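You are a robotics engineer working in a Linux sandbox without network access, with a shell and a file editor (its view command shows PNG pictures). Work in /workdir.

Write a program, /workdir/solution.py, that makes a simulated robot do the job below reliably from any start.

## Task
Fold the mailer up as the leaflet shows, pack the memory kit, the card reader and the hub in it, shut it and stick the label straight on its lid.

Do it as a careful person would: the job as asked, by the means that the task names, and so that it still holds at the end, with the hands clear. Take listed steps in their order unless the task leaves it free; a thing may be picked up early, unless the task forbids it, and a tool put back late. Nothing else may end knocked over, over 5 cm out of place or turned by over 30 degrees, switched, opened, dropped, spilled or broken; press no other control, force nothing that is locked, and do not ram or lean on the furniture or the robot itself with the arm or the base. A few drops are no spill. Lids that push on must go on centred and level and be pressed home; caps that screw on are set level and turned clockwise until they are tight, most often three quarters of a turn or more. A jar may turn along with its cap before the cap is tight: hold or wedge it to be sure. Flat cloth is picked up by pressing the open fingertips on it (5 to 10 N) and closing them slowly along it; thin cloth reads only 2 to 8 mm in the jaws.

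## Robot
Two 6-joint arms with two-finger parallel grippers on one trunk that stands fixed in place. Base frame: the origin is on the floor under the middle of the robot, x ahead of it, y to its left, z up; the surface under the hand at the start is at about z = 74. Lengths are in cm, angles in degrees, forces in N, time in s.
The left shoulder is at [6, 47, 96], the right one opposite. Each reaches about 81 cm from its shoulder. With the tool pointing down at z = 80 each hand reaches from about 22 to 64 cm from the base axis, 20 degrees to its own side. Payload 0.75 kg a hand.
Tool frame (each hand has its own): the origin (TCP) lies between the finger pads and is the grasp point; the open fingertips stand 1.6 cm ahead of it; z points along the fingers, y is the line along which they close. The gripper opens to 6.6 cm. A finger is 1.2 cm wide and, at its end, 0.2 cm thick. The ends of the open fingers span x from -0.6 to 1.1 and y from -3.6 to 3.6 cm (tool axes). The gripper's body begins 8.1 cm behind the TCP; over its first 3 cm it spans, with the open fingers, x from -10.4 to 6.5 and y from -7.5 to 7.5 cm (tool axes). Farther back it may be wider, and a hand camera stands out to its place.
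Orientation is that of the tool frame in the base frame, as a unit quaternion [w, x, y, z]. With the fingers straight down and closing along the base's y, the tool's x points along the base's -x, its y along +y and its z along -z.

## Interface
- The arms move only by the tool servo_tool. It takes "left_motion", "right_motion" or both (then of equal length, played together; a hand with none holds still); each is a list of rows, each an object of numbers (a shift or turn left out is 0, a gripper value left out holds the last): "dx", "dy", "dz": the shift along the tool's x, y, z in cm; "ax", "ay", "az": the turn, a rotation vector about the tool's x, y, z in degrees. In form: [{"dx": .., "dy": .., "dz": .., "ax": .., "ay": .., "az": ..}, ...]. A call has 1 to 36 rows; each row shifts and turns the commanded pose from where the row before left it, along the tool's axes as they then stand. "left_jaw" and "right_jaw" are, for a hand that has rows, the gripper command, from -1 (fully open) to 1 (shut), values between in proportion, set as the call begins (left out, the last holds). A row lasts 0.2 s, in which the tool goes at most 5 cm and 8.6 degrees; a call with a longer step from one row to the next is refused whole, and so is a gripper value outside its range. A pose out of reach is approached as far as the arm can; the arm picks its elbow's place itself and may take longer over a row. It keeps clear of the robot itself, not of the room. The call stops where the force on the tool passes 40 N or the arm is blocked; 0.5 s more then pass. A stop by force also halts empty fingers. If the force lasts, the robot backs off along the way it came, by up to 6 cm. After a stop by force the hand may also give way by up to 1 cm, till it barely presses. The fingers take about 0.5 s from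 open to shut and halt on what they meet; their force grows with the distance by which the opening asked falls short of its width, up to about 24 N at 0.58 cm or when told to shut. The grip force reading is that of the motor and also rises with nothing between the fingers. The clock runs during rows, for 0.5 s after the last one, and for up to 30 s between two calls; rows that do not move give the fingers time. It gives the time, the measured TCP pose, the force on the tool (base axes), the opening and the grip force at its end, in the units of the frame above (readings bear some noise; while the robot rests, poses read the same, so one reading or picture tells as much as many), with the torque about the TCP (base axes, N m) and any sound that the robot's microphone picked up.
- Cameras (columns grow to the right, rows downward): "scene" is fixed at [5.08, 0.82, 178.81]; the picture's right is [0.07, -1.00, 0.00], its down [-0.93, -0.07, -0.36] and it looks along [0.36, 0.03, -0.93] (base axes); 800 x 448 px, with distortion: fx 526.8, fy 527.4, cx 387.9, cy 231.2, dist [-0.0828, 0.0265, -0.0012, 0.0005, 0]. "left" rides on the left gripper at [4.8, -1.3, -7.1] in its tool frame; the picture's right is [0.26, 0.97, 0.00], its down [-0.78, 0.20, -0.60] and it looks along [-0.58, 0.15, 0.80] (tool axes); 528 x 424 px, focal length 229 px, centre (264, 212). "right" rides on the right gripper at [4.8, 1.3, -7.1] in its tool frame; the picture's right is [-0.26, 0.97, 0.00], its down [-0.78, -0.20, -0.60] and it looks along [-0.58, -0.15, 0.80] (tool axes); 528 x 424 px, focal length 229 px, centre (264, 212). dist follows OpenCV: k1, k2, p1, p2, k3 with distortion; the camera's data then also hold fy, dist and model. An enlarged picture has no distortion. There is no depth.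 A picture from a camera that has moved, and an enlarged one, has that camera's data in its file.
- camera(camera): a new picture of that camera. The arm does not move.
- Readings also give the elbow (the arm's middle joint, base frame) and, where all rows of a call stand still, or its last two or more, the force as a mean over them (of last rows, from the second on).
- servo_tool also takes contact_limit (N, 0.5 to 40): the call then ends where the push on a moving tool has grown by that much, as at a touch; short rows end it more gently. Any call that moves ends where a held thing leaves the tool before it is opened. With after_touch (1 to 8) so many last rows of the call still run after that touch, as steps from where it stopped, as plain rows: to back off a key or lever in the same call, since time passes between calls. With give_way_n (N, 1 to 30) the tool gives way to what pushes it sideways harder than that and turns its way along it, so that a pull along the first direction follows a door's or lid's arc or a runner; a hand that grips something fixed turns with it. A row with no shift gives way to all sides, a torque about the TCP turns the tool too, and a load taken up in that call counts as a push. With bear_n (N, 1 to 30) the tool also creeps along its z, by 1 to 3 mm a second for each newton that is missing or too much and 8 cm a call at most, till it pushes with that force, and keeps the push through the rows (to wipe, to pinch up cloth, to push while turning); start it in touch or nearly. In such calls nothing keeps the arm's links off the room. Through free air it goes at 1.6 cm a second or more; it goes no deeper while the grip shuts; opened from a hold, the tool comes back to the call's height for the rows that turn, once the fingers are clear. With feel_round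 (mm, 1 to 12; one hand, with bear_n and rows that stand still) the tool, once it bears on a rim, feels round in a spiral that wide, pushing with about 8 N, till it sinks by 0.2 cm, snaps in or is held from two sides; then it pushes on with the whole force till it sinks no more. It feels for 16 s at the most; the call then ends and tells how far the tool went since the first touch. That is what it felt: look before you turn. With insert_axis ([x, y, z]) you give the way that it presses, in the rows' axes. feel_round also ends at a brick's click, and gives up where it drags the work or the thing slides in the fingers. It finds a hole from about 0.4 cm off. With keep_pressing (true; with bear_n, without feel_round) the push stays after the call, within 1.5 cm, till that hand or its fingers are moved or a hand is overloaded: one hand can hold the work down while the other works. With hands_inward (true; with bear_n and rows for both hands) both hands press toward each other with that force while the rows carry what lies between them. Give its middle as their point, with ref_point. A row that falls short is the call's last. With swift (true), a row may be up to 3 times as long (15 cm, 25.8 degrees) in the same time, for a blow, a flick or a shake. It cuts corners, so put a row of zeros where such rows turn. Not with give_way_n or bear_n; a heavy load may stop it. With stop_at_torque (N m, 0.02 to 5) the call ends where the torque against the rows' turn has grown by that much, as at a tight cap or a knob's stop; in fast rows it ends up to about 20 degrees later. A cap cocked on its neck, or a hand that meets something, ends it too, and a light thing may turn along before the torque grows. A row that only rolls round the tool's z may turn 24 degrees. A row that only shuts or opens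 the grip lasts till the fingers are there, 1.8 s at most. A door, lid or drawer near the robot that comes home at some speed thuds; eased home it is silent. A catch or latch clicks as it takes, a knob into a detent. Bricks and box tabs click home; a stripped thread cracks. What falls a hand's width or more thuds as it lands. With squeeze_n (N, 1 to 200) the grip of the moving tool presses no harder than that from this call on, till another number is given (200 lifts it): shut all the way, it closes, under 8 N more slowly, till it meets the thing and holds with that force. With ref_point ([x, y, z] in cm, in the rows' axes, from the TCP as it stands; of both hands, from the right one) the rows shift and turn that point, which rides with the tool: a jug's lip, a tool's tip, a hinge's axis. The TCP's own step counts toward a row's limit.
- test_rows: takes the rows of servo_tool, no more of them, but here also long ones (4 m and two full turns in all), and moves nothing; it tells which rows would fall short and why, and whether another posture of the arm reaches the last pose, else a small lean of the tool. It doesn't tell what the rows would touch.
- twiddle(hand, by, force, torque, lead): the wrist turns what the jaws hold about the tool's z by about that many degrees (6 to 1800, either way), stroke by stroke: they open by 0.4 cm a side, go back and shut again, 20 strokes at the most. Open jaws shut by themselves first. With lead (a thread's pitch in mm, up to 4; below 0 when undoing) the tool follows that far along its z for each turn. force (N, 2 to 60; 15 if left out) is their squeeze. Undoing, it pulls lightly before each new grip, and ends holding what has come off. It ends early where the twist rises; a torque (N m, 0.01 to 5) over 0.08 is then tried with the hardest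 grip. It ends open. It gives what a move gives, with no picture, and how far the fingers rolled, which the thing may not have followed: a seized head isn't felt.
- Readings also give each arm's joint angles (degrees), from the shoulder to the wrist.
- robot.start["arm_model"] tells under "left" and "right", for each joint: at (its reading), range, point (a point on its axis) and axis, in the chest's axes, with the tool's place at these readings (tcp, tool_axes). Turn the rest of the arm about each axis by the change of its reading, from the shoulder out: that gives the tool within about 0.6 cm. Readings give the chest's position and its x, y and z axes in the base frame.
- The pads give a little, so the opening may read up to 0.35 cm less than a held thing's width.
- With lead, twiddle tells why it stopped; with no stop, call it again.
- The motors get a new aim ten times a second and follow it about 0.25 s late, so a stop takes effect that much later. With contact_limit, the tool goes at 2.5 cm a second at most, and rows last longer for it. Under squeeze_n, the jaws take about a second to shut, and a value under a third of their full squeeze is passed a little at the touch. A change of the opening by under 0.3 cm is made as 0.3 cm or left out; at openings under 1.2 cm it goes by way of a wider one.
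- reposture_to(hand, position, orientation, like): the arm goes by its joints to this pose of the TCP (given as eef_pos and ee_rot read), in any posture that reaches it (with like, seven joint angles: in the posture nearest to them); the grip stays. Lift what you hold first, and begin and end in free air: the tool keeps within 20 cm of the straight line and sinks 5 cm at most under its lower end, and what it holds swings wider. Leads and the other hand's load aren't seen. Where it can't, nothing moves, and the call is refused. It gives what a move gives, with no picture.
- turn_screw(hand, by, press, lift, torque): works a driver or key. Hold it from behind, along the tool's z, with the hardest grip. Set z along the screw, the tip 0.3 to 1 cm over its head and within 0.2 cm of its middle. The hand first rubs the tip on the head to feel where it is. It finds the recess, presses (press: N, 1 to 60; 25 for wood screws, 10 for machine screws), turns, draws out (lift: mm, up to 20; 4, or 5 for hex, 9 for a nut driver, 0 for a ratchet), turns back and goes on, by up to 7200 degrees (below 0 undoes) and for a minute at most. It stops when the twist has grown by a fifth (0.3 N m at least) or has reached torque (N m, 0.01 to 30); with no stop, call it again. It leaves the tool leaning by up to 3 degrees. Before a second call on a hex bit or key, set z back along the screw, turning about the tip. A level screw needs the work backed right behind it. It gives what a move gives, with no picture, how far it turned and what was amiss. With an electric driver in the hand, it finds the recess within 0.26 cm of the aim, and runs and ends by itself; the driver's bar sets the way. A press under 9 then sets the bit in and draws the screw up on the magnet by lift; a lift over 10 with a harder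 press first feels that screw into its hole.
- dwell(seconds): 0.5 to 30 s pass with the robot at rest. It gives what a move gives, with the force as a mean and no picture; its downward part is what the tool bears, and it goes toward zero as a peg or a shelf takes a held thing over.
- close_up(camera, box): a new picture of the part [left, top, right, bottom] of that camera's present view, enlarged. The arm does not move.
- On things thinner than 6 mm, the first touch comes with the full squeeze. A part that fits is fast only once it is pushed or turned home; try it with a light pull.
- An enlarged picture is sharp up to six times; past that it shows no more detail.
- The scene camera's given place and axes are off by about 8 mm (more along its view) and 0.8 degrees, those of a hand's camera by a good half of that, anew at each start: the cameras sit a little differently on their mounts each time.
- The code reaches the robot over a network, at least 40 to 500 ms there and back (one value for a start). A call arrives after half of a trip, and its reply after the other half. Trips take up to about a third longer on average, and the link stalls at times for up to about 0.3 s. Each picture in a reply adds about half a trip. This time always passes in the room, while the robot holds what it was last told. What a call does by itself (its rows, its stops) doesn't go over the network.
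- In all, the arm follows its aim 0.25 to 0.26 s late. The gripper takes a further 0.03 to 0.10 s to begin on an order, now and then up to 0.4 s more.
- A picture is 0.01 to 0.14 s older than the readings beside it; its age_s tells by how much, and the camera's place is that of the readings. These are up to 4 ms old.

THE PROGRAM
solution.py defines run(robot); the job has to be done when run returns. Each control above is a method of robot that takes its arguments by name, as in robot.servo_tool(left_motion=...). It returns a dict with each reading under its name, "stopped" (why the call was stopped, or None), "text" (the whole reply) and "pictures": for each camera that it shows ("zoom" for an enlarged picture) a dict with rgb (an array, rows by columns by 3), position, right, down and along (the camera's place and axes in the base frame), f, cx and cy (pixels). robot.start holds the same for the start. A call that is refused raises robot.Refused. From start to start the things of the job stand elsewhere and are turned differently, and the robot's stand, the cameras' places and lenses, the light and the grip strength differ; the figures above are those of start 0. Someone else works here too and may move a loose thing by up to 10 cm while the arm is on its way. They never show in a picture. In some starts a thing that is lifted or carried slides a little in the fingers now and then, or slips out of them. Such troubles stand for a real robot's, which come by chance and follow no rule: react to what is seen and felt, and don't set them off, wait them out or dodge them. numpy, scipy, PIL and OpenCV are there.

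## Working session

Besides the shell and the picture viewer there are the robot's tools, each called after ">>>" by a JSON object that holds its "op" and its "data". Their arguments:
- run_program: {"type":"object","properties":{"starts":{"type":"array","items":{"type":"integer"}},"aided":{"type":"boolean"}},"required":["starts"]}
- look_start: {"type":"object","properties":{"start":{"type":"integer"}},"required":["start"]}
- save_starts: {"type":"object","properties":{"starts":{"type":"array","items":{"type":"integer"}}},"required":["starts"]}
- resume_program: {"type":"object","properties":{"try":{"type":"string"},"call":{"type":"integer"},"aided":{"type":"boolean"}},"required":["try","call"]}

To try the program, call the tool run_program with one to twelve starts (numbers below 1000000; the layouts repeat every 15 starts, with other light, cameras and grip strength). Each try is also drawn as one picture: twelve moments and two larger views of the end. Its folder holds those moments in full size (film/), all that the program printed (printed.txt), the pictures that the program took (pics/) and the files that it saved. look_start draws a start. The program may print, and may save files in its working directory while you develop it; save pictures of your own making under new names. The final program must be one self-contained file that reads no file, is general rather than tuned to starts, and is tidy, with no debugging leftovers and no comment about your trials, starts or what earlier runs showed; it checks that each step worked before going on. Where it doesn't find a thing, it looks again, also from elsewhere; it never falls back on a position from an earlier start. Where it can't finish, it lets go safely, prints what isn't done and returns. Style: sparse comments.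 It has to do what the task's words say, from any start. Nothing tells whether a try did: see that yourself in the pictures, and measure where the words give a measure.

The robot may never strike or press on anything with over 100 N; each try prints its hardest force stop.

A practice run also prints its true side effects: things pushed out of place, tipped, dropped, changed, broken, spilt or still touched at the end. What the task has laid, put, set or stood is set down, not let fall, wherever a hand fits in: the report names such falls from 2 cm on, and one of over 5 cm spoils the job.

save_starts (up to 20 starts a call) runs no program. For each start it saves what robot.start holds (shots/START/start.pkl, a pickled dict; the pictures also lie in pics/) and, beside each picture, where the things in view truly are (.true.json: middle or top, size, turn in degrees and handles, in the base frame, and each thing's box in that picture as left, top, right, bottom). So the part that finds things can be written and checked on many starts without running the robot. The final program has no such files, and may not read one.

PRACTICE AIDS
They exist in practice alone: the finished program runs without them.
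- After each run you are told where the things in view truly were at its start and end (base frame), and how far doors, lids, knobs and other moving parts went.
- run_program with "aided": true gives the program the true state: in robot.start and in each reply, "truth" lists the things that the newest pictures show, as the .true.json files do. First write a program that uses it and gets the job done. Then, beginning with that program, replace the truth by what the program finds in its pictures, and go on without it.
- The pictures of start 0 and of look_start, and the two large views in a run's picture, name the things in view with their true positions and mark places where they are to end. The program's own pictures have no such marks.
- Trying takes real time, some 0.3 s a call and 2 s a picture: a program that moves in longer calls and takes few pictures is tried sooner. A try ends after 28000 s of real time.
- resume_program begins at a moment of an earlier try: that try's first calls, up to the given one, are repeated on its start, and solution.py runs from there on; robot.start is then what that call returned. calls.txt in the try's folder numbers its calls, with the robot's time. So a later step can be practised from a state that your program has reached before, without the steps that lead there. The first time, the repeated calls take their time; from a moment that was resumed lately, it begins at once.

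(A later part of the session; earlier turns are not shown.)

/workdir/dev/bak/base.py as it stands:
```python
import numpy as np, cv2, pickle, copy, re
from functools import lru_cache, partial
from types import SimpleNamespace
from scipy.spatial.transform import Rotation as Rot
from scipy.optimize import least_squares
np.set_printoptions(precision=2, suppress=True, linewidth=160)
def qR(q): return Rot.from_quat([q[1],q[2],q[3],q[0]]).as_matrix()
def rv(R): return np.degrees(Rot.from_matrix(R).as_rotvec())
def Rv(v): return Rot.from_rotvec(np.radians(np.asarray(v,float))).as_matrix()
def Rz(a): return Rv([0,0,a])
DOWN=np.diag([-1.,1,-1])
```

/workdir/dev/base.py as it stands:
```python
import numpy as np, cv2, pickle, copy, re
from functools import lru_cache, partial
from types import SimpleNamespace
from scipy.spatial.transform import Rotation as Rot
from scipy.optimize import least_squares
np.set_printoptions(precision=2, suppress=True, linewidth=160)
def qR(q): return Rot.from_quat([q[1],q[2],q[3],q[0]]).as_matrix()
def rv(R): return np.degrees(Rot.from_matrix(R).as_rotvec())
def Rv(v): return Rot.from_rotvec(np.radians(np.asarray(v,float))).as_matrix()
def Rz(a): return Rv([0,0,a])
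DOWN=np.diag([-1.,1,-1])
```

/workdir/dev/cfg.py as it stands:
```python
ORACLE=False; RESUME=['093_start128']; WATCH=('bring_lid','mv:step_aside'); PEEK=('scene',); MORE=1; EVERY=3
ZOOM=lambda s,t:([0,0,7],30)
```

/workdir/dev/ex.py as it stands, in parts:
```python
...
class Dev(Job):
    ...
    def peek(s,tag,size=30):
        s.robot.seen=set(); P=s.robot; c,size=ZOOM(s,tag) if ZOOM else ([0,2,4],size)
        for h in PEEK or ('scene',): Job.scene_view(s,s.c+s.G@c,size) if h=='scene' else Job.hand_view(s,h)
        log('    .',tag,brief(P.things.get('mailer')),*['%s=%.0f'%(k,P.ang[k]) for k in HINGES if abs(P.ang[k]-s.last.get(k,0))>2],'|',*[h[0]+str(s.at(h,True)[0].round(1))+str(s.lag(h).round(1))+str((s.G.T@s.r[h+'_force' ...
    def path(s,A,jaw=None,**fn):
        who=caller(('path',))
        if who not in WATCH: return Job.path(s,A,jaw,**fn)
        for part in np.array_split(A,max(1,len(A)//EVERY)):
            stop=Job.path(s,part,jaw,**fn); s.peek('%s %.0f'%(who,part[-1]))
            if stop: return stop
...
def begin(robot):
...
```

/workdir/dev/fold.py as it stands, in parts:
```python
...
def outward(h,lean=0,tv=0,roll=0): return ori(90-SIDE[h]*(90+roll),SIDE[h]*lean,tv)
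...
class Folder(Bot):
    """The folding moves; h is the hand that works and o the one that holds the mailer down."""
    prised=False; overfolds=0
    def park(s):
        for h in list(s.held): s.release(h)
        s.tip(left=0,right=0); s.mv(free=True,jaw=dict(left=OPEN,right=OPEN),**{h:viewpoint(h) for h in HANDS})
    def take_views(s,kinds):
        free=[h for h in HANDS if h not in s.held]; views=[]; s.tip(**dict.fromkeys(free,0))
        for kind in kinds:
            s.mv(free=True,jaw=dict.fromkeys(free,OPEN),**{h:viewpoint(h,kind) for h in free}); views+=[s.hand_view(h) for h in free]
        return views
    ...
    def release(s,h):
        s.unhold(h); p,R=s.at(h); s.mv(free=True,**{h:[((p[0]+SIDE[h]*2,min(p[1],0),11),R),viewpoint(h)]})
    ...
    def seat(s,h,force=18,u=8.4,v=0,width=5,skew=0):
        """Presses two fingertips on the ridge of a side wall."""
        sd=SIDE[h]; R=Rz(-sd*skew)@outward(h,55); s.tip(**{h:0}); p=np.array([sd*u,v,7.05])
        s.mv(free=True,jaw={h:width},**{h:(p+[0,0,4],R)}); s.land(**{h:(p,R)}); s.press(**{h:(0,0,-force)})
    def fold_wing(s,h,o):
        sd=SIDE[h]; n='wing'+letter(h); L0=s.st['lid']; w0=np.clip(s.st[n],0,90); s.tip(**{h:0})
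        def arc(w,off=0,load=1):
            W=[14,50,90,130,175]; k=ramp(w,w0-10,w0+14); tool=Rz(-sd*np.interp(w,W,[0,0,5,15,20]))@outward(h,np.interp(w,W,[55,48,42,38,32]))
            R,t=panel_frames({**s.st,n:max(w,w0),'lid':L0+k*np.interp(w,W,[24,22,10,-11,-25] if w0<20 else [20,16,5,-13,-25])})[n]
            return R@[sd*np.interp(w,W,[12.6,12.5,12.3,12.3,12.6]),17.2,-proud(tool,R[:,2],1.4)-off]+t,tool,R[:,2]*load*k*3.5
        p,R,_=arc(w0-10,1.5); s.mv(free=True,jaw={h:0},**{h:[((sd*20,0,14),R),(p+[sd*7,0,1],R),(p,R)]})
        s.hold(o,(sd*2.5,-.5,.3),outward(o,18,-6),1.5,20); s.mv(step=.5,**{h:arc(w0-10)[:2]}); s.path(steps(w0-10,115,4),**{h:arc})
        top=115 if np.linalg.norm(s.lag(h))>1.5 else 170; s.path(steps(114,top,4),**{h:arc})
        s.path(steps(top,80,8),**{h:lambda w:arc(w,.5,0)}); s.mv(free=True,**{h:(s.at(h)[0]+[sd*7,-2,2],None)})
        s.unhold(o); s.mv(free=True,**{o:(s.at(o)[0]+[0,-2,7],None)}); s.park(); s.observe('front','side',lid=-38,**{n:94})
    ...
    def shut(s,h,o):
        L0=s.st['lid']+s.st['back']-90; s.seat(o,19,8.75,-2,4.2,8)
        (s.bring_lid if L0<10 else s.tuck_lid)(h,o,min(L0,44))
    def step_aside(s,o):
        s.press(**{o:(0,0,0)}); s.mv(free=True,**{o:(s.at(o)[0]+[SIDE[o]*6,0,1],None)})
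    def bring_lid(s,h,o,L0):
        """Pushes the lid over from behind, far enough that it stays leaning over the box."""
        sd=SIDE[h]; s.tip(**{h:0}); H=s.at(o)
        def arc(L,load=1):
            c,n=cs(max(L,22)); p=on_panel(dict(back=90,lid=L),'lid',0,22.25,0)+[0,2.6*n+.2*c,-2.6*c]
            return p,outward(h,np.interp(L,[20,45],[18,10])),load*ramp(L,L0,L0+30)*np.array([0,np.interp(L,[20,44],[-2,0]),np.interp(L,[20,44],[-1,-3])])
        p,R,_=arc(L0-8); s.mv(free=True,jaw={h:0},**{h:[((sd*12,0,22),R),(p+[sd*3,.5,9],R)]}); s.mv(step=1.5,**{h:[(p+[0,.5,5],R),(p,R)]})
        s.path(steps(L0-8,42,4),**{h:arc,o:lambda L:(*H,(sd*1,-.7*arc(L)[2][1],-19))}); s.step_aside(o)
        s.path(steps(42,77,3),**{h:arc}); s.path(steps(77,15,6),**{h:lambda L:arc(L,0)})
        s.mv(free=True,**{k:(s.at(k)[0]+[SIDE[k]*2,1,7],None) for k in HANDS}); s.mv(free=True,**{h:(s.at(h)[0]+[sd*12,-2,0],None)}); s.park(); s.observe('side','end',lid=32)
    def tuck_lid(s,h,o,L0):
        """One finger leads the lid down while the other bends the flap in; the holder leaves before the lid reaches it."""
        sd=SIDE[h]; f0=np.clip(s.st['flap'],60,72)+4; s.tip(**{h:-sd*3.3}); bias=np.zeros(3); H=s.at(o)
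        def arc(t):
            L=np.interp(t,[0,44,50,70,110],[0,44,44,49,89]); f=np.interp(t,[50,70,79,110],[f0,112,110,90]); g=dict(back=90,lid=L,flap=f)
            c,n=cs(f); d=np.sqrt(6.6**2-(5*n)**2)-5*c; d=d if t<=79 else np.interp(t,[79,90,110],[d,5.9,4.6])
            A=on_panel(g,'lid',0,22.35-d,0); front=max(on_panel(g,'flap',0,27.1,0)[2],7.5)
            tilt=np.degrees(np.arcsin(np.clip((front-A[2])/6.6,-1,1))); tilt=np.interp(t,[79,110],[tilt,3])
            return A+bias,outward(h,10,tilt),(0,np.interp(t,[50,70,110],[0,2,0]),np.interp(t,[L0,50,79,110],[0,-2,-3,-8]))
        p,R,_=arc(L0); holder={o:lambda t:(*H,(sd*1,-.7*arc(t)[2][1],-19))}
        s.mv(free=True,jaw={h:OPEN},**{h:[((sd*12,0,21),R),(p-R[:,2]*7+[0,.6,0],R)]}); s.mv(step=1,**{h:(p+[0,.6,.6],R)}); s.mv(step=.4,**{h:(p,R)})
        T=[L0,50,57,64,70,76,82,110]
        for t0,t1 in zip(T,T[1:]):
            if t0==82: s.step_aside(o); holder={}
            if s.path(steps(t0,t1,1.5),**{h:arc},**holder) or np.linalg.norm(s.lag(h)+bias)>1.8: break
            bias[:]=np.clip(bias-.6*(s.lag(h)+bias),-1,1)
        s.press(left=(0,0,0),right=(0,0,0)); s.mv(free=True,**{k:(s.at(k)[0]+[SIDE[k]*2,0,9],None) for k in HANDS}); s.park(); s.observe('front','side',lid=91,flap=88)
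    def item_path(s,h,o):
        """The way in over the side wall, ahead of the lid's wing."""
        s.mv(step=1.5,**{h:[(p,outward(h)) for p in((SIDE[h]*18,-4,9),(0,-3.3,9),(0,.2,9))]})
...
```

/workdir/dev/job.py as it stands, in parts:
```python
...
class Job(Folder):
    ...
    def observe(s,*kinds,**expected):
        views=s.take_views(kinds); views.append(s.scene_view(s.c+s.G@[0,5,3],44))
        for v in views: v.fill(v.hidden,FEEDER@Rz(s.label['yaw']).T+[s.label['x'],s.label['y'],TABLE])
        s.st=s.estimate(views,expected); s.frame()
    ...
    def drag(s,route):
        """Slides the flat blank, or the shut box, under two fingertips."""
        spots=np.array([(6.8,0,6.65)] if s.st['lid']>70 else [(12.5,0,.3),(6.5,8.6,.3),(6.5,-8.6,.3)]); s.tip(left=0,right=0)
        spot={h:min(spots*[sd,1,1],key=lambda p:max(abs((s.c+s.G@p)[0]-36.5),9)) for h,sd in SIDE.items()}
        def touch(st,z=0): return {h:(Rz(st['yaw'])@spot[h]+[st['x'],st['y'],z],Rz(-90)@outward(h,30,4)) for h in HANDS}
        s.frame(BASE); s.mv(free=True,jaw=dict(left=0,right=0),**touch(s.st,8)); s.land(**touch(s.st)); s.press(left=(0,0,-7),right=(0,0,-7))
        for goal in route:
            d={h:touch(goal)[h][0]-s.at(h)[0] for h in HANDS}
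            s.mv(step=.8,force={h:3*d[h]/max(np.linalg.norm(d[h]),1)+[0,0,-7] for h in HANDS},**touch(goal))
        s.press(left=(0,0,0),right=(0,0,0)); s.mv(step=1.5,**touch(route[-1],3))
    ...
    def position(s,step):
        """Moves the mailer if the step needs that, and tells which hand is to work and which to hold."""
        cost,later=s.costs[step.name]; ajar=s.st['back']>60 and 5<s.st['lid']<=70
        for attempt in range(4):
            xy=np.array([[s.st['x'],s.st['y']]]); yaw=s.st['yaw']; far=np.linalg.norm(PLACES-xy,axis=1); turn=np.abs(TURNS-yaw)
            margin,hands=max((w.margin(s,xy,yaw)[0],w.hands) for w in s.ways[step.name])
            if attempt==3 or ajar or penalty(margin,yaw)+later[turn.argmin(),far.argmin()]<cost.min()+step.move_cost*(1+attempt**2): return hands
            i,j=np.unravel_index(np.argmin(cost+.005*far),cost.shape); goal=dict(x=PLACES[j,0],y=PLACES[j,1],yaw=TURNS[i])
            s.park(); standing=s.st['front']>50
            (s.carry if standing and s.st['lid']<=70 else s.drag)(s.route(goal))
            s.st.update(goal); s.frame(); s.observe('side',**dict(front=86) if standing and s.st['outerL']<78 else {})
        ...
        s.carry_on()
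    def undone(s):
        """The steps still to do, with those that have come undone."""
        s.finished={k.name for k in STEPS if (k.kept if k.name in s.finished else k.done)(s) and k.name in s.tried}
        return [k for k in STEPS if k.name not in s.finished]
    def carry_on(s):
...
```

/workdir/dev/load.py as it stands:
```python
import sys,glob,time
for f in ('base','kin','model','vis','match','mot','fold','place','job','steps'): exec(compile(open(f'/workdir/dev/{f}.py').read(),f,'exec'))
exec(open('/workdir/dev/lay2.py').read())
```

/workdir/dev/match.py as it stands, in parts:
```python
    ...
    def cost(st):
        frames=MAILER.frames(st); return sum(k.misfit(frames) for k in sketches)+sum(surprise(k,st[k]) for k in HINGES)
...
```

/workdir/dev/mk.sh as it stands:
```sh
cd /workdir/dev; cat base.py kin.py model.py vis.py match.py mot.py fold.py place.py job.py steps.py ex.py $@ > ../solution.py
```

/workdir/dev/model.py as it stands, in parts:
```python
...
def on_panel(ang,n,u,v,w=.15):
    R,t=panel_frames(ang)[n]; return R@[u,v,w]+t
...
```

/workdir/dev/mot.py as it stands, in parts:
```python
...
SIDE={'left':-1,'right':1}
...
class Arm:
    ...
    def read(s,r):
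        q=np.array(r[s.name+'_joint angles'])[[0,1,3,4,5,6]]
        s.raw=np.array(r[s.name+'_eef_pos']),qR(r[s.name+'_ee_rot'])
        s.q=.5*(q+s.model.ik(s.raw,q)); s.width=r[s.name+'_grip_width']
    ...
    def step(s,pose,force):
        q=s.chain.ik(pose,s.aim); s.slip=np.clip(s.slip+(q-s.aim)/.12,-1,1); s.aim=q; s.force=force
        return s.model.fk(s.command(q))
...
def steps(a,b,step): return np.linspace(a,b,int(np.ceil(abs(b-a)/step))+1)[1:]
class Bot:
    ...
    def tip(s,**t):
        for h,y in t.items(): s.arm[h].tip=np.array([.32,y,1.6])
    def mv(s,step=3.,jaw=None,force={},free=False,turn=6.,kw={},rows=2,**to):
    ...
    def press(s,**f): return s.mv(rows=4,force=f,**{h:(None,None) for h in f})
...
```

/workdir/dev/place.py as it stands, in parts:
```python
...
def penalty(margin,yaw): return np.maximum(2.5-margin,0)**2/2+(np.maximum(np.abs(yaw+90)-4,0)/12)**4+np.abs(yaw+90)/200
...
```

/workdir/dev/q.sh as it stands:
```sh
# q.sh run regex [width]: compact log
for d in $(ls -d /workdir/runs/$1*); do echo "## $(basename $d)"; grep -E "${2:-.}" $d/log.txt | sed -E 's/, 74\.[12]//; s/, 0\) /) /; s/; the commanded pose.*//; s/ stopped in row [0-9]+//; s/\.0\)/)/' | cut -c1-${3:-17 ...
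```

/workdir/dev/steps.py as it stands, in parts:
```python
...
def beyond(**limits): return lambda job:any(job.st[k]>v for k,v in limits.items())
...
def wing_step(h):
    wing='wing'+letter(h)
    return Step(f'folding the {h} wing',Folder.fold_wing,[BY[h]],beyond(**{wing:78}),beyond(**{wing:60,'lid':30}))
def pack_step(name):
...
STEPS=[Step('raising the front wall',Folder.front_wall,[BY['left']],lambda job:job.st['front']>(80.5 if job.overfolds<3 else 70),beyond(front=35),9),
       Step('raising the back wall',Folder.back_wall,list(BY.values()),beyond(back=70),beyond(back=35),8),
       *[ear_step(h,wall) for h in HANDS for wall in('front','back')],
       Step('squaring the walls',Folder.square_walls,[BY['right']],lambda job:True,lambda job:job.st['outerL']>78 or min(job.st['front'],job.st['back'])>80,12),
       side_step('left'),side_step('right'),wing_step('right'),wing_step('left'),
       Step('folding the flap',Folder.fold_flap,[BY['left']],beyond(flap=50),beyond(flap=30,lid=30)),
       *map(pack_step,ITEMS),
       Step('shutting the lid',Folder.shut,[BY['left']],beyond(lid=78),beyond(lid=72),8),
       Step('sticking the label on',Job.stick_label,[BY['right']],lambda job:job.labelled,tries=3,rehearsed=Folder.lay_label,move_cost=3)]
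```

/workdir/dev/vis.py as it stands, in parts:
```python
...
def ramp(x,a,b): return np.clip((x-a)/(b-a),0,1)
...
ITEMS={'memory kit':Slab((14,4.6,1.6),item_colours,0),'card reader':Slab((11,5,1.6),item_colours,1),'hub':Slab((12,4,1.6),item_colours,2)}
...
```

```bash
cd /workdir/dev; cp -r . /tmp/dev_$(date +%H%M) 2>/dev/null; cp *.py bak/; python - <<'E'
import re
def sub(f,a,b,n=1):
    t=open(f).read(); assert t.count(a)==n,(f,a,t.count(a)); open(f,'w').write(t.replace(a,b))
sub('fold.py',"""        L0=s.st['lid']+s.st['back']-90; s.seat(o,19,8.75,-2,4.2,8)
        (s.bring_lid if L0<10 else s.tuck_lid)(h,o,min(L0,44))
""","""        L0=s.st['lid']+s.st['back']-90; s.pressed=s.st['lid']>55
        if s.pressed: return s.press_lid(h,min(L0,80))
        s.seat(o,19,8.75,-2,4.2,8); (s.bring_lid if L0<10 else s.tuck_lid)(h,o,min(L0,44))
""")
sub('fold.py',"prised=False; overfolds=0","prised=False; pressed=False; overfolds=0")
sub('fold.py',"""p=on_panel(dict(back=90,lid=L),'lid',0,22.25,0)+[0,2.6*n+.2*c,-2.6*c]
            return p,outward(h,np.interp(L,[20,45],[18,10])),""","""p=on_panel(dict(back=90,lid=L),'lid',-sd*3,22.25,0)+[0,2.6*n+.2*c,-2.6*c]
            return p,outward(h,27),""")
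sub('fold.py',"""s.path(steps(L0-8,42,4),**{h:arc,o:lambda L:(*H,(sd*1,-.7*arc(L)[2][1],-19))}); s.step_aside(o)
        s.path(steps(42,77,3),**{h:arc})""","""s.path(steps(L0-8,60,3),**{h:arc,o:lambda L:(*H,(sd*1,-.7*arc(L)[2][1],-19))}); s.step_aside(o)
        s.path(steps(60,77,3),**{h:arc})""")
sub('fold.py',"""    def item_path(s,h,o):""","""    def press_lid(s,h,L0):
        def arc(L): return on_panel(dict(back=90,lid=L),'lid',0,20.3,0),outward(h,10),(0,0,-12*ramp(L,L0-5,90))
        p,R,_=arc(L0-10); s.tip(**{h:0}); s.mv(free=True,jaw={h:0},**{h:[((SIDE[h]*12,-3,18),R),(p+[0,0,4],R)]}); s.mv(step=1,**{h:(p,R)})
        s.path(steps(L0-10,91,2),**{h:arc}); s.press(**{h:arc(91)[2]}); s.release(h); s.park(); s.observe('front','side',lid=91,flap=88)
    def item_path(s,h,o):""")
sub('fold.py',"s.observe('front','side',lid=91,flap=88)\n    def press_lid","s.observe('front','side',lid=80,flap=94)\n    def press_lid")
sub('steps.py',"beyond(**{wing:60,'lid':30})","beyond(**{wing:60})")
sub('steps.py',"beyond(flap=30,lid=30)","beyond(flap=30)")
sub('steps.py',"beyond(lid=78),beyond(lid=72),8)","lambda job:job.pressed and job.st['lid']>78,beyond(lid=72),11)")
sub('job.py',"""        s.finished={k.name for k in STEPS if (k.kept if k.name in s.finished else k.done)(s) and k.name in s.tried}
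""","""        covered={k.name for k in STEPS[:-2] if k.name in s.finished and s.lid_over()}
        s.finished=covered|{k.name for k in STEPS if (k.kept if k.name in s.finished else k.done)(s) and k.name in s.tried}
""")
sub('job.py',"""    def undone(s):""","""    def lid_over(s): return len(s.packed)==len(ITEMS) and s.st['lid']>0
    def undone(s):""")
sub('job.py',"ajar=s.st['back']>60 and 5<s.st['lid']<=70","ajar=s.lid_over() and s.st['lid']<=70")
sub('job.py',"if attempt==3 or ajar or penalty(margin,yaw)+later[turn.argmin(),far.argmin()]<cost.min()+step.move_cost*(1+attempt**2)","if attempt==3 or penalty(margin,yaw)+later[turn.argmin(),far.argmin()]<cost.min()+(step.move_cost+3*ajar)*(1+attempt**2)")
sub('job.py',"(s.carry if standing and s.st['lid']<=70 else s.drag)","(s.carry if standing and not s.lid_over() else s.drag)")
sub('job.py',"""        \"\"\"Slides the flat blank, or the shut box, under two fingertips.\"\"\"
        spots=np.array([(6.8,0,6.65)] if s.st['lid']>70 else [(12.5,0,.3),(6.5,8.6,.3),(6.5,-8.6,.3)]); s.tip(left=0,right=0)""","""        \"\"\"Slides the flat blank, or the packed box, under two fingertips.\"\"\"
        on_box=(6.8,0,6.65) if s.st['lid']>70 else (8.6,-2.5,6.85)
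        spots=np.array([on_box] if s.lid_over() else [(12.5,0,.3),(6.5,8.6,.3),(6.5,-8.6,.3)]); s.tip(left=0,right=0)""")
E
cat dry.py; sh mk.sh cfg.py; time python dry.py 8
```

```text
# dry run of the whole job: perfect tracking through the real IK; reports reach and clearances
exec(open('/workdir/dev/load.py').read())
from scipy.spatial import cKDTree
ST=pickle.load(open('/workdir/shots/3/start.pkl','rb'))
pose=lambda t:dict(x=t['centre'][0],y=t['centre'][1],z=t['centre'][2]-t.get('size',[0,0,0])[2]/2,yaw=t['yaw'])
GRID={n:[(u,v) for u in np.arange(-23,23,.7) for v in np.arange(-12,29,.7) if cv2.pointPolygonTest(np.float32(PANELS[n][3]),(u,v),False)>=0] for n in PANELS}
class Dry(Job):
    clicks=property(lambda s:2,lambda s,n:None)
    def play(s,paths,forces,jaw=None,free=False,**kw):
        f=sys._getframe()
        while f.f_code.co_filename=='mot' or f.f_code.co_name in('play','feel'): f=f.f_back
        o=s.out.setdefault('%s:%d'%(f.f_code.co_name,f.f_lineno),{}); s.rows+=len(next(iter(paths.values())))+3.5
        def note(k,v): o[k]=min(o.get(k,99),v)
        for h,w in (jaw or {}).items(): s.arm[h].width=w
        for i in range(len(next(iter(paths.values())))):
            for h,v in paths.items():
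                a=s.arm[h]; p,R=v[i]; q0=a.aim; t=(s.c+s.G@(p-R@a.tip),s.G@R); a.step(t,forces[h][i]); a.q=a.aim.copy()
                e=np.linalg.norm(a.pose()[0]-t[0])
                if e>.1: note('short'+h[0],-e)
                m=np.minimum(a.aim-a.chain.range[:,0],a.chain.range[:,1]-a.aim); note(f'lim{h[0]}{m.argmin()}',m.min()-3)
                if np.abs(a.aim-q0).max()>25: note('jump'+h[0],-np.abs(a.aim-q0).max())
            if i%2: continue
            W={}
            for h,a in s.arm.items():
                p,R=a.pose(); W[h]=hand_parts(h,a.width)[::2]@R.T+p-[0,0,TABLE]
                if h in paths:
                    note('plat'+h[0],box_distance(W[h],PLATFORM))
                    if s.tray and 'label' not in f.f_code.co_name: note('feed'+h[0],box_distance(W[h],s.obstacles()[1])+.5)
            T=panel_frames(s.st); C=np.vstack([np.array([(u,v,.15) for u,v in GRID[n]])@T[n][0].T+T[n][1] for n in GRID])@Rz(s.st['yaw']).T+[s.st['x'],s.st['y'],0]
            for h in paths:
                p,R=s.arm[h].pose(); Q=hand_parts(h,s.arm[h].width); note('card'+h[0],cKDTree(C).query(Q[Q[:,2]<-5]@R.T+p-[0,0,TABLE])[0].min())
            note('hands',cKDTree(W['left']).query(W['right'])[0].min())
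    def hand_view(s,*a,**k): return SimpleNamespace(fill=lambda *a:0,hidden=0,sd=0)
    scene_view=hand_view
    def feel(s,h,p,R): s.land(**{h:(np.r_[p[:2],0],R)})
    def pinch(s,h): s.grip(**{h:0}); return True
    def bear_down(s,h,arc,angle,goal): s.path([goal],**{h:arc}); return goal
    def estimate(s,views,expected): return {**s.st,**expected}
    def locate(s,slab,*a): return pose(s.L['label']) if slab is LABEL else pose(s.L[[n for n in ITEMS if ITEMS[n] is slab][0]])
    def holds(s,name,h): return True
    def calibrate(s): s.frame(dict(x=36,y=4,yaw=-90)); s.look_round([(16,0,25,5,0,0)]); s.frame(dict(x=35,y=s.st['y']*.6,yaw=-90)); s.look_round(ROUND); s.frame(); return True
    def look_in_box(s,name,h,z): Job.look_in_box(s,name,h,z); return dict(s.st)
    def route(s,goal): s.moves+=' (%d,%d,%d)'%tuple(goal.values()); return super().route(goal)
Slab.fit=lambda s,views,st,*a:(pose(j.L['order tray']) if s is TRAY else st,dict(hits=99,share=1))
for k in map(int,sys.argv[1:]):
    j=Dry(SimpleNamespace(start=ST)); j.L=LAY[k]; j.out={}; j.rows=0; j.moves=''; m=pose(LAY[k]['mailer']); m.pop('z'); j.st.update(m); j.work()
    print(k,'%ds'%(j.rows*.2),j.moves,'\n   ','; '.join(k+' '+' '.join('%s %.1f'%(n,v) for n,v in o.items() if v<1.2) for k,o in j.out.items() if min(o.values())<1.2))
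8 1077s  (40,-8,-90) (37,-11,-94) (35,5,-86) 
    hold:28 cardl 0.5; hold:29 cardl 0.4; prise_lid:73 cardl 0.4; prise_lid:74 cardl 0.4; raise_lid:83 cardl 0.4; haul_back:95 cardl 0.4; fold_ear:108 cardl 0.6; fold_ear:109 cardl 0.9; tuck_ears:123 cardr 1.1; fold_wing:202 hands 0.7; fold_wing:203 hands 1.0; pick:141 cardl 1.0; pack:175 cardl 1.1; set_down:157 cardl 0.8; set_down:159 cardl 0.8; set_down:160 cardl 0.8; bring_lid:226 cardl 0.3; bring_lid:227 cardl 0.1; tuck_lid:244 cardl 0.2; tuck_lid:246 cardl 0.3
real	0m20.378s
user	0m19.665s
sys	0m0.729s
```

```bash
cd /workdir/dev; sed -i 's/return p,outward(h,27),/return p,outward(h,18),/' fold.py; cat > cfg.py <<'E'
ORACLE=False; RESUME=['093_start128']; UNTIL=16
E
sh mk.sh cfg.py; python dry.py 8
```

```text
8 1095s  (40,-8,-90) (37,-11,-94) (36,1,-90) (36,17,-90) 
    hold:28 cardl 0.5; hold:29 cardl 0.4; prise_lid:73 cardl 0.4; prise_lid:74 cardl 0.4; raise_lid:83 cardl 0.4; haul_back:95 cardl 0.4; fold_ear:108 cardl 0.6; fold_ear:109 cardl 0.9; tuck_ears:123 cardr 1.1; seat:193 jumpr -25.0; fold_wing:202 hands 0.7; fold_wing:203 hands 1.0; sight_item:132 cardl 0.1; pick:141 cardl 0.1; pick:142 cardl 0.3; pick:144 cardl 0.3; pick:145 cardl 0.2; pack:175 cardl 0.1; set_down:157 cardl 0.8; set_down:159 cardl 0.8; set_down:160 cardl 0.8; bring_lid:226 cardl 0.8; bring_lid:227 cardl 0.2; tuck_lid:244 cardl 0.2; tuck_lid:246 cardl 0.3
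```

>>> {"op": "resume_program", "data": {"try": "runs/093_start128", "call": 623, "aided": true}}

```text
start 128: the program ran to its end; ended at 1171 s after 118 calls; force stops 0; side effects: none; picture: runs/101_start128/film.png
truly, at the start (base frame, cm): mailer middle [37.3, -8.7, 74.1], turned -109.0 degrees; memory kit middle [52.2, 21.3, 75.2], turned 172.0 degrees; mailer inside top [37.7, -8.9, 74.3], turned -109.0 degrees; card reader middle [53.2, 28.8, 75.2], turned 172.0 degrees; hub middle [54.2, 36.3, 75.2], turned 172.0 degrees; label middle [42.3, -41.3, 81.5], turned -69.0 degrees; mailer front wall middle [29.1, -6.0, 74.1], turned to 0.0 degrees (shut 90.0, open 0.0); mailer right outer wall middle [33.3, -20.7, 74.1], turned to -0.0 degrees (shut 90.0, open 0.0); mailer right front ear middle [25.6, -16.8, 74.1], turned to -0.0 degrees (shut 90.0, open 0.0); mailer back wall middle [45.5, -11.5, 74.1], turned to -0.0 degrees (shut 90.0, open 0.0); mailer right wall top middle [32.1, -24.1, 74.1], turned to 0.0 degrees (shut 90.0, open 0.0); mailer right back ear middle [41.7, -22.2, 74.1], turned to 0.0 degrees (shut 90.0, open 0.0); mailer right inner wall middle [31.0, -27.4, 74.1], turned to 0.0 degrees (shut 90.0, open 0.0); mailer left front ear middle [32.8, 4.8, 74.1], turned to -0.0 degrees (shut 90.0, open 0.0); mailer left outer wall middle [41.3, 3.2, 74.1], turned to -0.0 degrees (shut 90.0, open 0.0); mailer left back ear middle [49.0, -0.6, 74.1], turned to 0.0 degrees (shut 90.0, open 0.0)
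truly, at the end (base frame, cm): label middle [42.3, -41.3, 81.5], turned -69.0 degrees; mailer right wall top middle [30.1, -5.1, 80.6], turned to 93.4 degrees (shut 90.0, open 0.0); mailer left wall top middle [24.4, 12.1, 80.6], turned to 93.3 degrees (shut 90.0, open 0.0); mailer right outer wall middle [30.2, -5.4, 77.4], turned to 89.6 degrees (shut 90.0, open 0.0); mailer left outer wall middle [24.3, 12.4, 77.4], turned to 89.6 degrees (shut 90.0, open 0.0); mailer right lid wing middle [30.0, -4.3, 78.0], turned to 89.1 degrees (shut 90.0, open 0.0); mailer left lid wing middle [24.8, 11.4, 78.0], turned to 89.1 degrees (shut 90.0, open 0.0); mailer right front ear middle [27.2, -6.0, 77.3], turned to 89.5 degrees (shut 90.0, open 0.0); mailer right inner wall middle [30.0, -4.7, 77.4], turned to 85.9 degrees (shut 90.0, open 0.0); mailer left inner wall middle [24.6, 11.7, 77.4], turned to 86.1 degrees (shut 90.0, open 0.0); mailer lid middle [27.3, 3.5, 80.4], turned to 91.4 degrees (shut 90.0, open 0.0); mailer front wall middle [22.1, 1.8, 77.4], turned to 89.2 degrees (shut 90.0, open 0.0); mailer tuck flap middle [22.4, 1.9, 77.3], turned to 88.2 degrees (shut 90.0, open 0.0); mailer back wall middle [32.3, 5.2, 77.4], turned to 91.2 degrees (shut 90.0, open 0.0); label feeder middle [46.3, -39.8, 77.7], turned -69.0 degrees; order tray middle [53.2, 28.8, 74.4], turned 172.0 degrees
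truly, parts that move: mailer front wall turns from 90 (shut) to 0 (open) degrees: 0 at the start, 0 to 89.8 on the way, 89.2 at the end; mailer right outer wall turns from 90 (shut) to 0 (open) degrees: -0 at the start, -0 to 90.4 on the way, 89.6 at the end; mailer right front ear turns from 90 (shut) to 0 (open) degrees: -0 at the start, -0 to 90 on the way, 89.5 at the end; mailer back wall turns from 90 (shut) to 0 (open) degrees: -0 at the start, -0 to 91.2 on the way, 91.2 at the end; mailer right wall top turns from 90 (shut) to 0 (open) degrees: 0 at the start, 0 to 94.9 on the way, 93.4 at the end; mailer right back ear turns from 90 (shut) to 0 (open) degrees: 0 at the start, 0 to 90 on the way, 89.5 at the end; mailer right inner wall turns from 90 (shut) to 0 (open) degrees: 0 at the start, 0 to 99.6 on the way, 85.9 at the end; mailer left front ear turns from 90 (shut) to 0 (open) degrees: -0 at the start, -0 to 89.5 on the way, 89.5 at the end
```

```bash
cd /workdir/dev; sh q.sh 101 . 200; sh q.sh 093_start128 '\[14\]|pack t' 200 | tail -4
```

```text
## 101_start128
resume 093_start128 22 1.1
== 22 [15] shutting the lid call 623 t968
   move x=34.4 y=7.2 yaw=-87.3 > x=34.0 y=8.0 yaw=-86.0
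   grip carry 0.24 [ 0.  -0.  -0.1]
  position t992 (33.9, 8.2, -86) d(-0.1 -0.0 -0.2) innerR=100(88) innerL=86(96)
   seat right other width 6.59 lag [-0.06  0.06  0.08]
  bring_lid t1030 (27.0, 5.3, -59) d(-0.1 0.0 -0.7) lid=7 topR=90(72) innerR=90 innerL=86(96)
== 23 [15] shutting the lid call 659 t1030
   move x=29.5 y=5.2 yaw=-72.9 > x=32.0 y=5.0 yaw=-86.0
  position t1053 (32.5, 4.8, -82) d(-0.1 -0.0 -0.7) topR=90(72) innerL=86(96)
   seat right other width 6.58 lag [-0.02 -0.01 -0.22]
  bring_lid t1089 (29.4, 3.8, -72) d(-0.0 -0.1 -0.7) lid=(24) topR=94(72) innerR=86 innerL=86(96)
== 24 [15] shutting the lid call 696 t1089
   seat right other width 6.59 lag [-0.31 -0.02 -0.14]
  tuck_lid t1140 (27.3, 3.6, -72) d(-0.0 -0.0 0.1) lid=69 flap=105(101) topR=93(72) wingR=89(80) innerL=86(95) wingL=89(106)
== 25 [15] shutting the lid call 723 t1140
  press_lid t1167 (27.3, 3.5, -72) d(-0.0 -0.1 0.1) lid=91(87) flap=(88) topR=93(76) wingR=89(80) wingL=89(106)
STUCK until
  pack t889 (34.9, 6.4, -88) d(-0.1 -0.1 -0.3) lid=(-39) flap=(66) innerR=100(88) innerL=86(96)
  pack t928 (34.8, 6.4, -88) d(-0.0 -0.0 -0.6) innerR=100(88) innerL=86(96)
== 21 [14] packing the hub call 596 t928
  pack t968 (34.8, 6.4, -88) d(-0.0 -0.0 -0.6) innerR=100(88) innerL=86(96)
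```

```bash
cd /workdir/dev; sh q.sh 093_start128 'fold_wing' 200 | tail -4; cat > cfg.py <<'E'
ORACLE=False; RESUME=['093_start128']; WATCH=('bring_lid',); PEEK=('scene','right'); MORE=1; EVERY=8
ZOOM=lambda s,t:([0,0,7],30)
E
sh mk.sh cfg.py
```

```text
## 093_start128
  fold_wing t767 (34.6, 6.0, -86) d(-0.0 -0.1 -0.4) lid=(-41) innerR=100(87) wingR=86 topL=94(85)
  fold_wing t811 (34.7, 6.0, -86) d(-0.1 -0.0 -0.4) lid=(-41) innerR=100(87) topL=94(85) wingL=89
```

>>> {"op": "resume_program", "data": {"try": "runs/093_start128", "call": 623, "aided": true}}

```text
start 128: the program ran to its end; ended at 1033 s after 51 calls; force stops 0; side effects: post mailer left side is still touched; picture: runs/102_start128/film.png
truly, at the start (base frame, cm): mailer middle [37.3, -8.7, 74.1], turned -109.0 degrees; memory kit middle [52.2, 21.3, 75.2], turned 172.0 degrees; mailer inside top [37.7, -8.9, 74.3], turned -109.0 degrees; card reader middle [53.2, 28.8, 75.2], turned 172.0 degrees; hub middle [54.2, 36.3, 75.2], turned 172.0 degrees; label middle [42.3, -41.3, 81.5], turned -69.0 degrees; mailer front wall middle [29.1, -6.0, 74.1], turned to 0.0 degrees (shut 90.0, open 0.0); mailer right outer wall middle [33.3, -20.7, 74.1], turned to -0.0 degrees (shut 90.0, open 0.0); mailer right front ear middle [25.6, -16.8, 74.1], turned to -0.0 degrees (shut 90.0, open 0.0); mailer back wall middle [45.5, -11.5, 74.1], turned to -0.0 degrees (shut 90.0, open 0.0); mailer right wall top middle [32.1, -24.1, 74.1], turned to 0.0 degrees (shut 90.0, open 0.0); mailer right back ear middle [41.7, -22.2, 74.1], turned to 0.0 degrees (shut 90.0, open 0.0); mailer right inner wall middle [31.0, -27.4, 74.1], turned to 0.0 degrees (shut 90.0, open 0.0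); mailer left front ear middle [32.8, 4.8, 74.1], turned to -0.0 degrees (shut 90.0, open 0.0); mailer left outer wall middle [41.3, 3.2, 74.1], turned to -0.0 degrees (shut 90.0, open 0.0); mailer left back ear middle [49.0, -0.6, 74.1], turned to 0.0 degrees (shut 90.0, open 0.0)
truly, at the end (base frame, cm): mailer middle [27.1, 4.9, 74.1], turned -58.0 degrees; memory kit middle [27.6, 5.2, 75.1], turned 119.0 degrees; mailer inside top [27.5, 5.1, 74.3], turned -58.0 degrees; card reader middle [27.3, 5.6, 76.7], turned 121.0 degrees; hub middle [27.2, 5.3, 78.3], turned 120.0 degrees; label middle [42.3, -41.3, 81.5], turned -69.0 degrees; mailer right wall top middle [31.9, -2.8, 80.7], turned to 89.0 degrees (shut 90.0, open 0.0); mailer right front ear middle [29.3, -4.3, 77.3], turned to 89.5 degrees (shut 90.0, open 0.0); mailer right outer wall middle [32.1, -3.0, 77.4], turned to 89.6 degrees (shut 90.0, open 0.0); mailer left lid wing middle [24.7, 13.1, 85.5], turned to 88.9 degrees (shut 90.0, open 0.0); mailer left wall top middle [22.4, 12.6, 80.6], turned to 93.4 degrees (shut 90.0, open 0.0); mailer tuck flap middle [28.1, 5.5, 91.8], turned to 66.6 degrees (shut 90.0, open 0.0); mailer left outer wall middle [22.2, 12.8, 77.4], turned to 89.6 degrees (shut 90.0, open 0.0); mailer front wall middle [22.5, 2.0, 77.4], turned to 89.9 degrees (shut 90.0, open 0.0); mailer lid middle [31.0, 7.3, 85.8], turned to 6.9 degrees (shut 90.0, open 0.0); mailer back wall middle [31.7, 7.7, 77.4], turned to 90.8 degrees (shut 90.0, open 0.0)
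truly, parts that move: mailer front wall turns from 90 (shut) to 0 (open) degrees: 0 at the start, 0 to 89.9 on the way, 89.9 at the end; mailer right outer wall turns from 90 (shut) to 0 (open) degrees: -0 at the start, -0 to 90.4 on the way, 89.6 at the end; mailer right front ear turns from 90 (shut) to 0 (open) degrees: -0 at the start, -0 to 90.1 on the way, 89.5 at the end; mailer back wall turns from 90 (shut) to 0 (open) degrees: -0 at the start, -0 to 91.2 on the way, 90.8 at the end; mailer right wall top turns from 90 (shut) to 0 (open) degrees: 0 at the start, 0 to 89.3 on the way, 89 at the end; mailer right back ear turns from 90 (shut) to 0 (open) degrees: 0 at the start, 0 to 90.1 on the way, 89.5 at the end; mailer right inner wall turns from 90 (shut) to 0 (open) degrees: 0 at the start, 0 to 99.6 on the way, 90.4 at the end; mailer left front ear turns from 90 (shut) to 0 (open) degrees: -0 at the start, -0 to 89.5 on the way, 89.5 at the end
```

```bash
cd /workdir/dev; sh q.sh 102 . 260; ls ../runs/102_start128/pics | tail -32; cat mont.py
```

```text
## 102_start128
resume 093_start128 22 1.1
== 22 [15] shutting the lid call 623 t968
   move x=34.4 y=7.2 yaw=-87.3 > x=34.0 y=8.0 yaw=-86.0
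   grip carry 0.24 [-0.1  0.1 -0.1]
  position t991 (33.9, 8.1, -86) d(-0.0 -0.0 -0.5) innerR=100(88) innerL=86(96)
   seat right other width 6.59 lag [-0.06  0.08 -0.02]
    . bring_lid -20 (33.9, 8.1, -86) lid=-18 topR=82 | l[ 3.1 10.4 13.6][ 0.1  0.1 -0.3][ 8 10 -1] r[ 8.5 -2.1  7.2][-0.2 -0.1  0.1][ 4 -5 21]
    . bring_lid 7 (33.9, 8.1, -86) lid=9 | l[ 3.   5.1 14.1][ 0.  -0.4 -0.4][ 9  8 -1] r[ 8.5 -2.   7.2][-0.2  0.   0.1][ 4 -5 22]
    . bring_lid 33 (33.4, 8.2, -83) lid=20 | l[ 2.6  2.8 13.7][-0.4  1.4  0.5][ 8 12  4] r[ 8.5 -2.   7.2][-0.3 -0.   0.1][ 0 -1 19]
    . bring_lid 60 (33.1, 8.2, -82) topR=88 innerR=92 | l[ 2.5  2.9 13.6][-0.5  4.1  2.9][-2 15 24] r[ 8.4 -2.1  7.1][-0.3 -0.1  0. ][ 1  0 20]
    . bring_lid 77 (27.2, 5.0, -58) lid=23 wingR=82 | l[ 2.6 -1.3  8.3][-0.4  0.7 -0.2][0 2 4] r[14.8 -2.   8.1][0. 0. 0.][-5  4 -4]
    . bring_lid 15 (27.1, 4.9, -58) lid=7 | l[ 3.   4.2 14.3][0.  0.1 0. ][-7 -7  0] r[14.8 -2.   8.1][0. 0. 0.][-5  3 -4]
  bring_lid t1032 (27.1, 4.9, -58) d(-0.0 -0.0 -0.4) lid=7 topR=89(72)
STUCK more
704_right.json
704_right.png
706_zoom.json
706_zoom.png
707_right.json
707_right.png
709_zoom.json
709_zoom.png
710_right.json
710_right.png
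712_zoom.json
712_zoom.png
713_right.json
713_right.png
718_zoom.json
718_zoom.png
719_right.json
719_right.png
721_zoom.json
721_zoom.png
722_right.json
722_right.png
727_left.json
727_left.png
728_right.json
728_right.png
730_left.json
730_left.png
731_right.json
731_right.png
732_zoom.json
732_zoom.png
import sys
from PIL import Image, ImageDraw
# usage: mont.py out cols scale files...
out,cols,sc=sys.argv[1],int(sys.argv[2]),float(sys.argv[3])
fs=sys.argv[4:]
ims=[Image.open(f).convert('RGB') for f in fs]
ims=[i.resize((int(i.width*sc),int(i.height*sc)),Image.LANCZOS) for i in ims]
w=max(i.width for i in ims);h=max(i.height for i in ims)
W=Image.new('RGB',(w*cols,h*((len(ims)+cols-1)//cols)))
d=ImageDraw.Draw(W)
for k,i in enumerate(ims):
    W.paste(i,((k%cols)*w,(k//cols)*h)); d.text(((k%cols)*w+3,(k//cols)*h+3),fs[k].split('/')[-1][:-4],fill=(255,0,255))
W.save(out)
```

```bash
cd /workdir/runs/102_start128/pics; python /workdir/dev/mont.py /tmp/m.png 2 1 707_right.png 710_right.png 709_zoom.png 712_zoom.png
```

```text
(no output)
```

View /tmp/m.png

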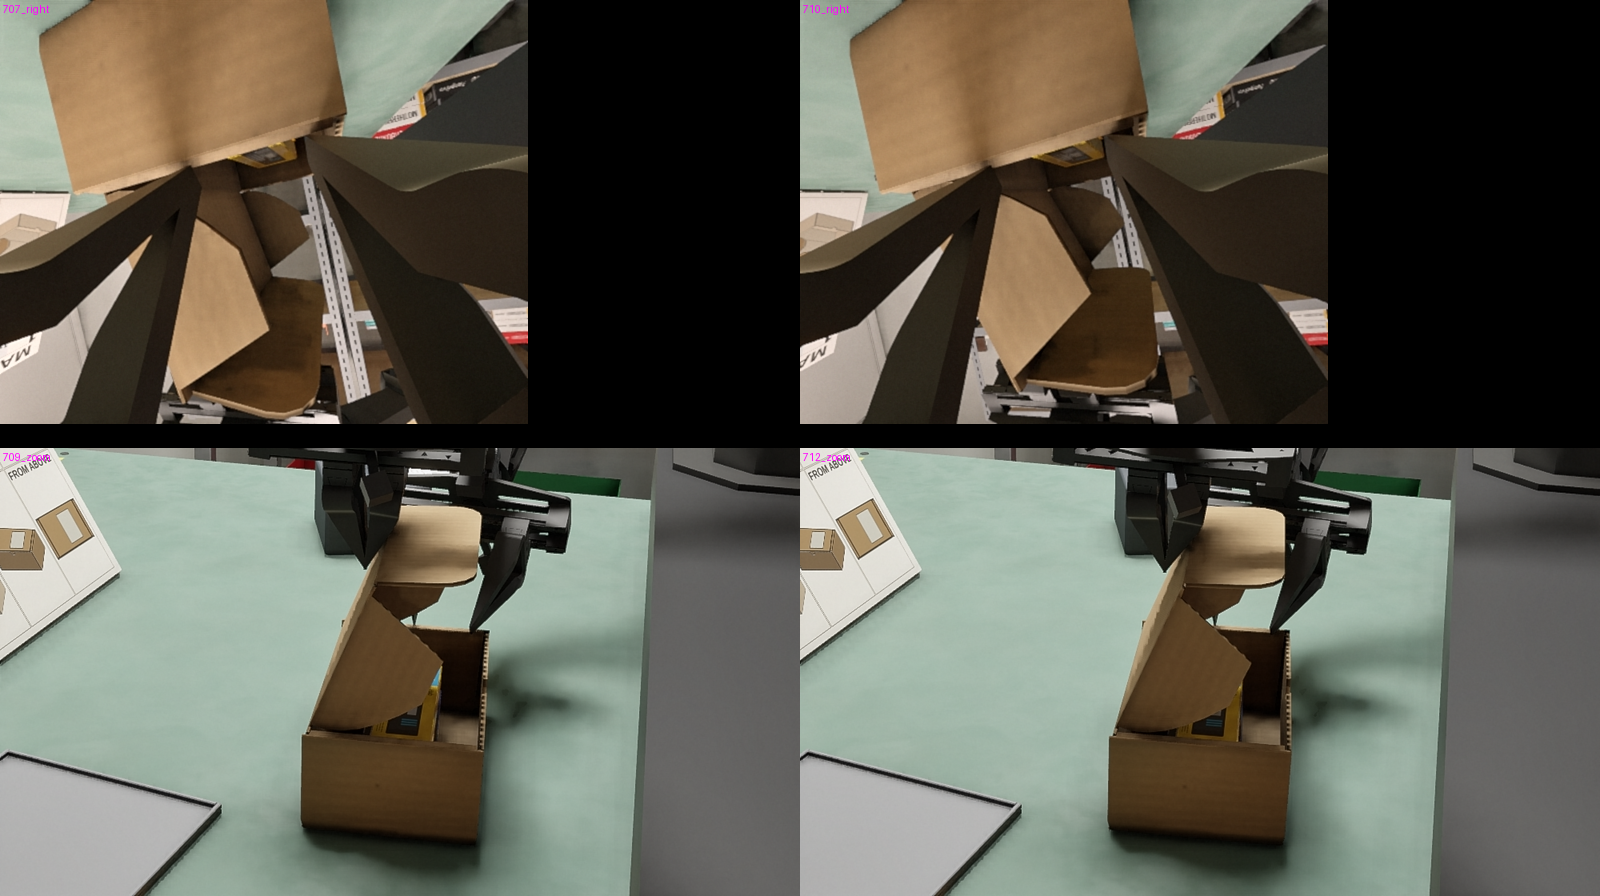

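```bash
cd /workdir/dev; for d in ../runs/093_*; do echo "$(basename $d) $(grep -E 'fold_wing t' $d/log.txt | grep -oE 'wing[RL]=[0-9(]+[0-9()]*' | tr '\n' ' ') | $(grep -E 'bring_lid t' $d/log.txt | grep -oE ' lid=[0-9(]+' | tr '\n' ' ')"; done; grep -n 'wing' ../runs/102_start128/*.txt | grep -v log.txt | cut -c1-300 | head; ls ../runs/102_start128/
```

```text
093_start120 wingR=91 wingL=92(87)  |  lid=(33 
093_start121 wingR=89 wingL=90  |  lid=(33 
093_start122  | 
093_start123 wingR=89 wingL=90(87)  |  lid=(34 
093_start124 wingR=90 wingL=91(87)  |  lid=(30 
093_start125 wingR=87 wingL=90(87)  |  lid=(31 
093_start126 wingR=89 wingL=90(87)  |  lid=(29 
093_start127 wingR=90 wingL=90  |  lid=(21 
093_start128 wingR=86 wingL=89  |  lid=(7  lid=7  lid=(26 
093_start129 wingR=89 wingL=90 wingL=90  |  lid=(30 
093_start132 wingR=88 wingL=92(89)  |  lid=(31 
093_start134 wingR=86 wingL=91  |  lid=7  lid=(35 
calls.txt
data.pkl
film
film.png
log.txt
pics
printed.txt
solution.py
```

```bash
cd /workdir/dev; python - <<'E'
def sub(f,a,b,n=1):
    t=open(f).read(); assert t.count(a)==n,(f,a,t.count(a)); open(f,'w').write(t.replace(a,b))
sub('fold.py',"W=[14,50,90,130,175];","W=[14,50,90,130,175,190];")
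sub('fold.py',"np.interp(w,W,[0,0,5,15,20]))@outward(h,np.interp(w,W,[55,48,42,38,32]))","np.interp(w,W,[0,0,5,15,20,20]))@outward(h,np.interp(w,W,[55,48,42,38,32,30]))")
sub('fold.py',"n:max(w,w0),'lid':L0+k*np.interp(w,W,[24,22,10,-11,-25] if w0<20 else [20,16,5,-13,-25])","n:np.clip(w,w0,178),'lid':L0+k*np.interp(w,W,[24,22,10,-11,-25,-38] if w0<20 else [20,16,5,-13,-25,-38])")
sub('fold.py',"[12.6,12.5,12.3,12.3,12.6]","[12.6,12.5,12.3,12.3,12.6,12.6]")
sub('fold.py',"else 170; s.path","else 190; s.path")
E
cat > cfg.py <<'E'
ORACLE=False; RESUME=['093_start128']; PEEK=('scene','left')
ZOOM=lambda s,t:([0,8,7],30)
def run(robot):
    j=begin(robot)
    j.hold=lambda o,*a:j.seat(o,19)
    def path(A,jaw=None,**fn):
        if A[-1]==190:
            for part in (A[A<=150],A[(A>150)&(A<=170)],A[(A>170)&(A<=180)],A[A>180]): Job.path(j,part,jaw,**fn); j.peek('w %.0f'%part[-1])
        else: return Job.path(j,A,jaw,**fn)
    j.path=path
    j.fold_wing('right','left')
E
sh mk.sh cfg.py; python dry.py 8 2>&1 | tail -3
```

```text
8 1098s  (40,-8,-90) (37,-11,-94) (36,1,-90) (36,17,-90) 
    hold:28 cardl 0.5; hold:29 cardl 0.4; prise_lid:73 cardl 0.4; prise_lid:74 cardl 0.4; raise_lid:83 cardl 0.4; haul_back:95 cardl 0.4; fold_ear:108 cardl 0.6; fold_ear:109 cardl 0.9; tuck_ears:123 cardr 1.1; seat:193 jumpr -25.0; fold_wing:202 cardr 1.0 hands 0.7 cardl 1.0; fold_wing:203 hands 1.1; sight_item:132 cardl 0.1; pick:141 cardl 0.1; pick:142 cardl 0.3; pick:144 cardl 0.3; pick:145 cardl 0.2; pack:175 cardl 0.1; set_down:157 cardl 0.8; set_down:159 cardl 0.8; set_down:160 cardl 0.8; bring_lid:226 cardl 0.8; bring_lid:227 cardl 0.2; tuck_lid:244 cardl 0.2; tuck_lid:246 cardl 0.3
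```

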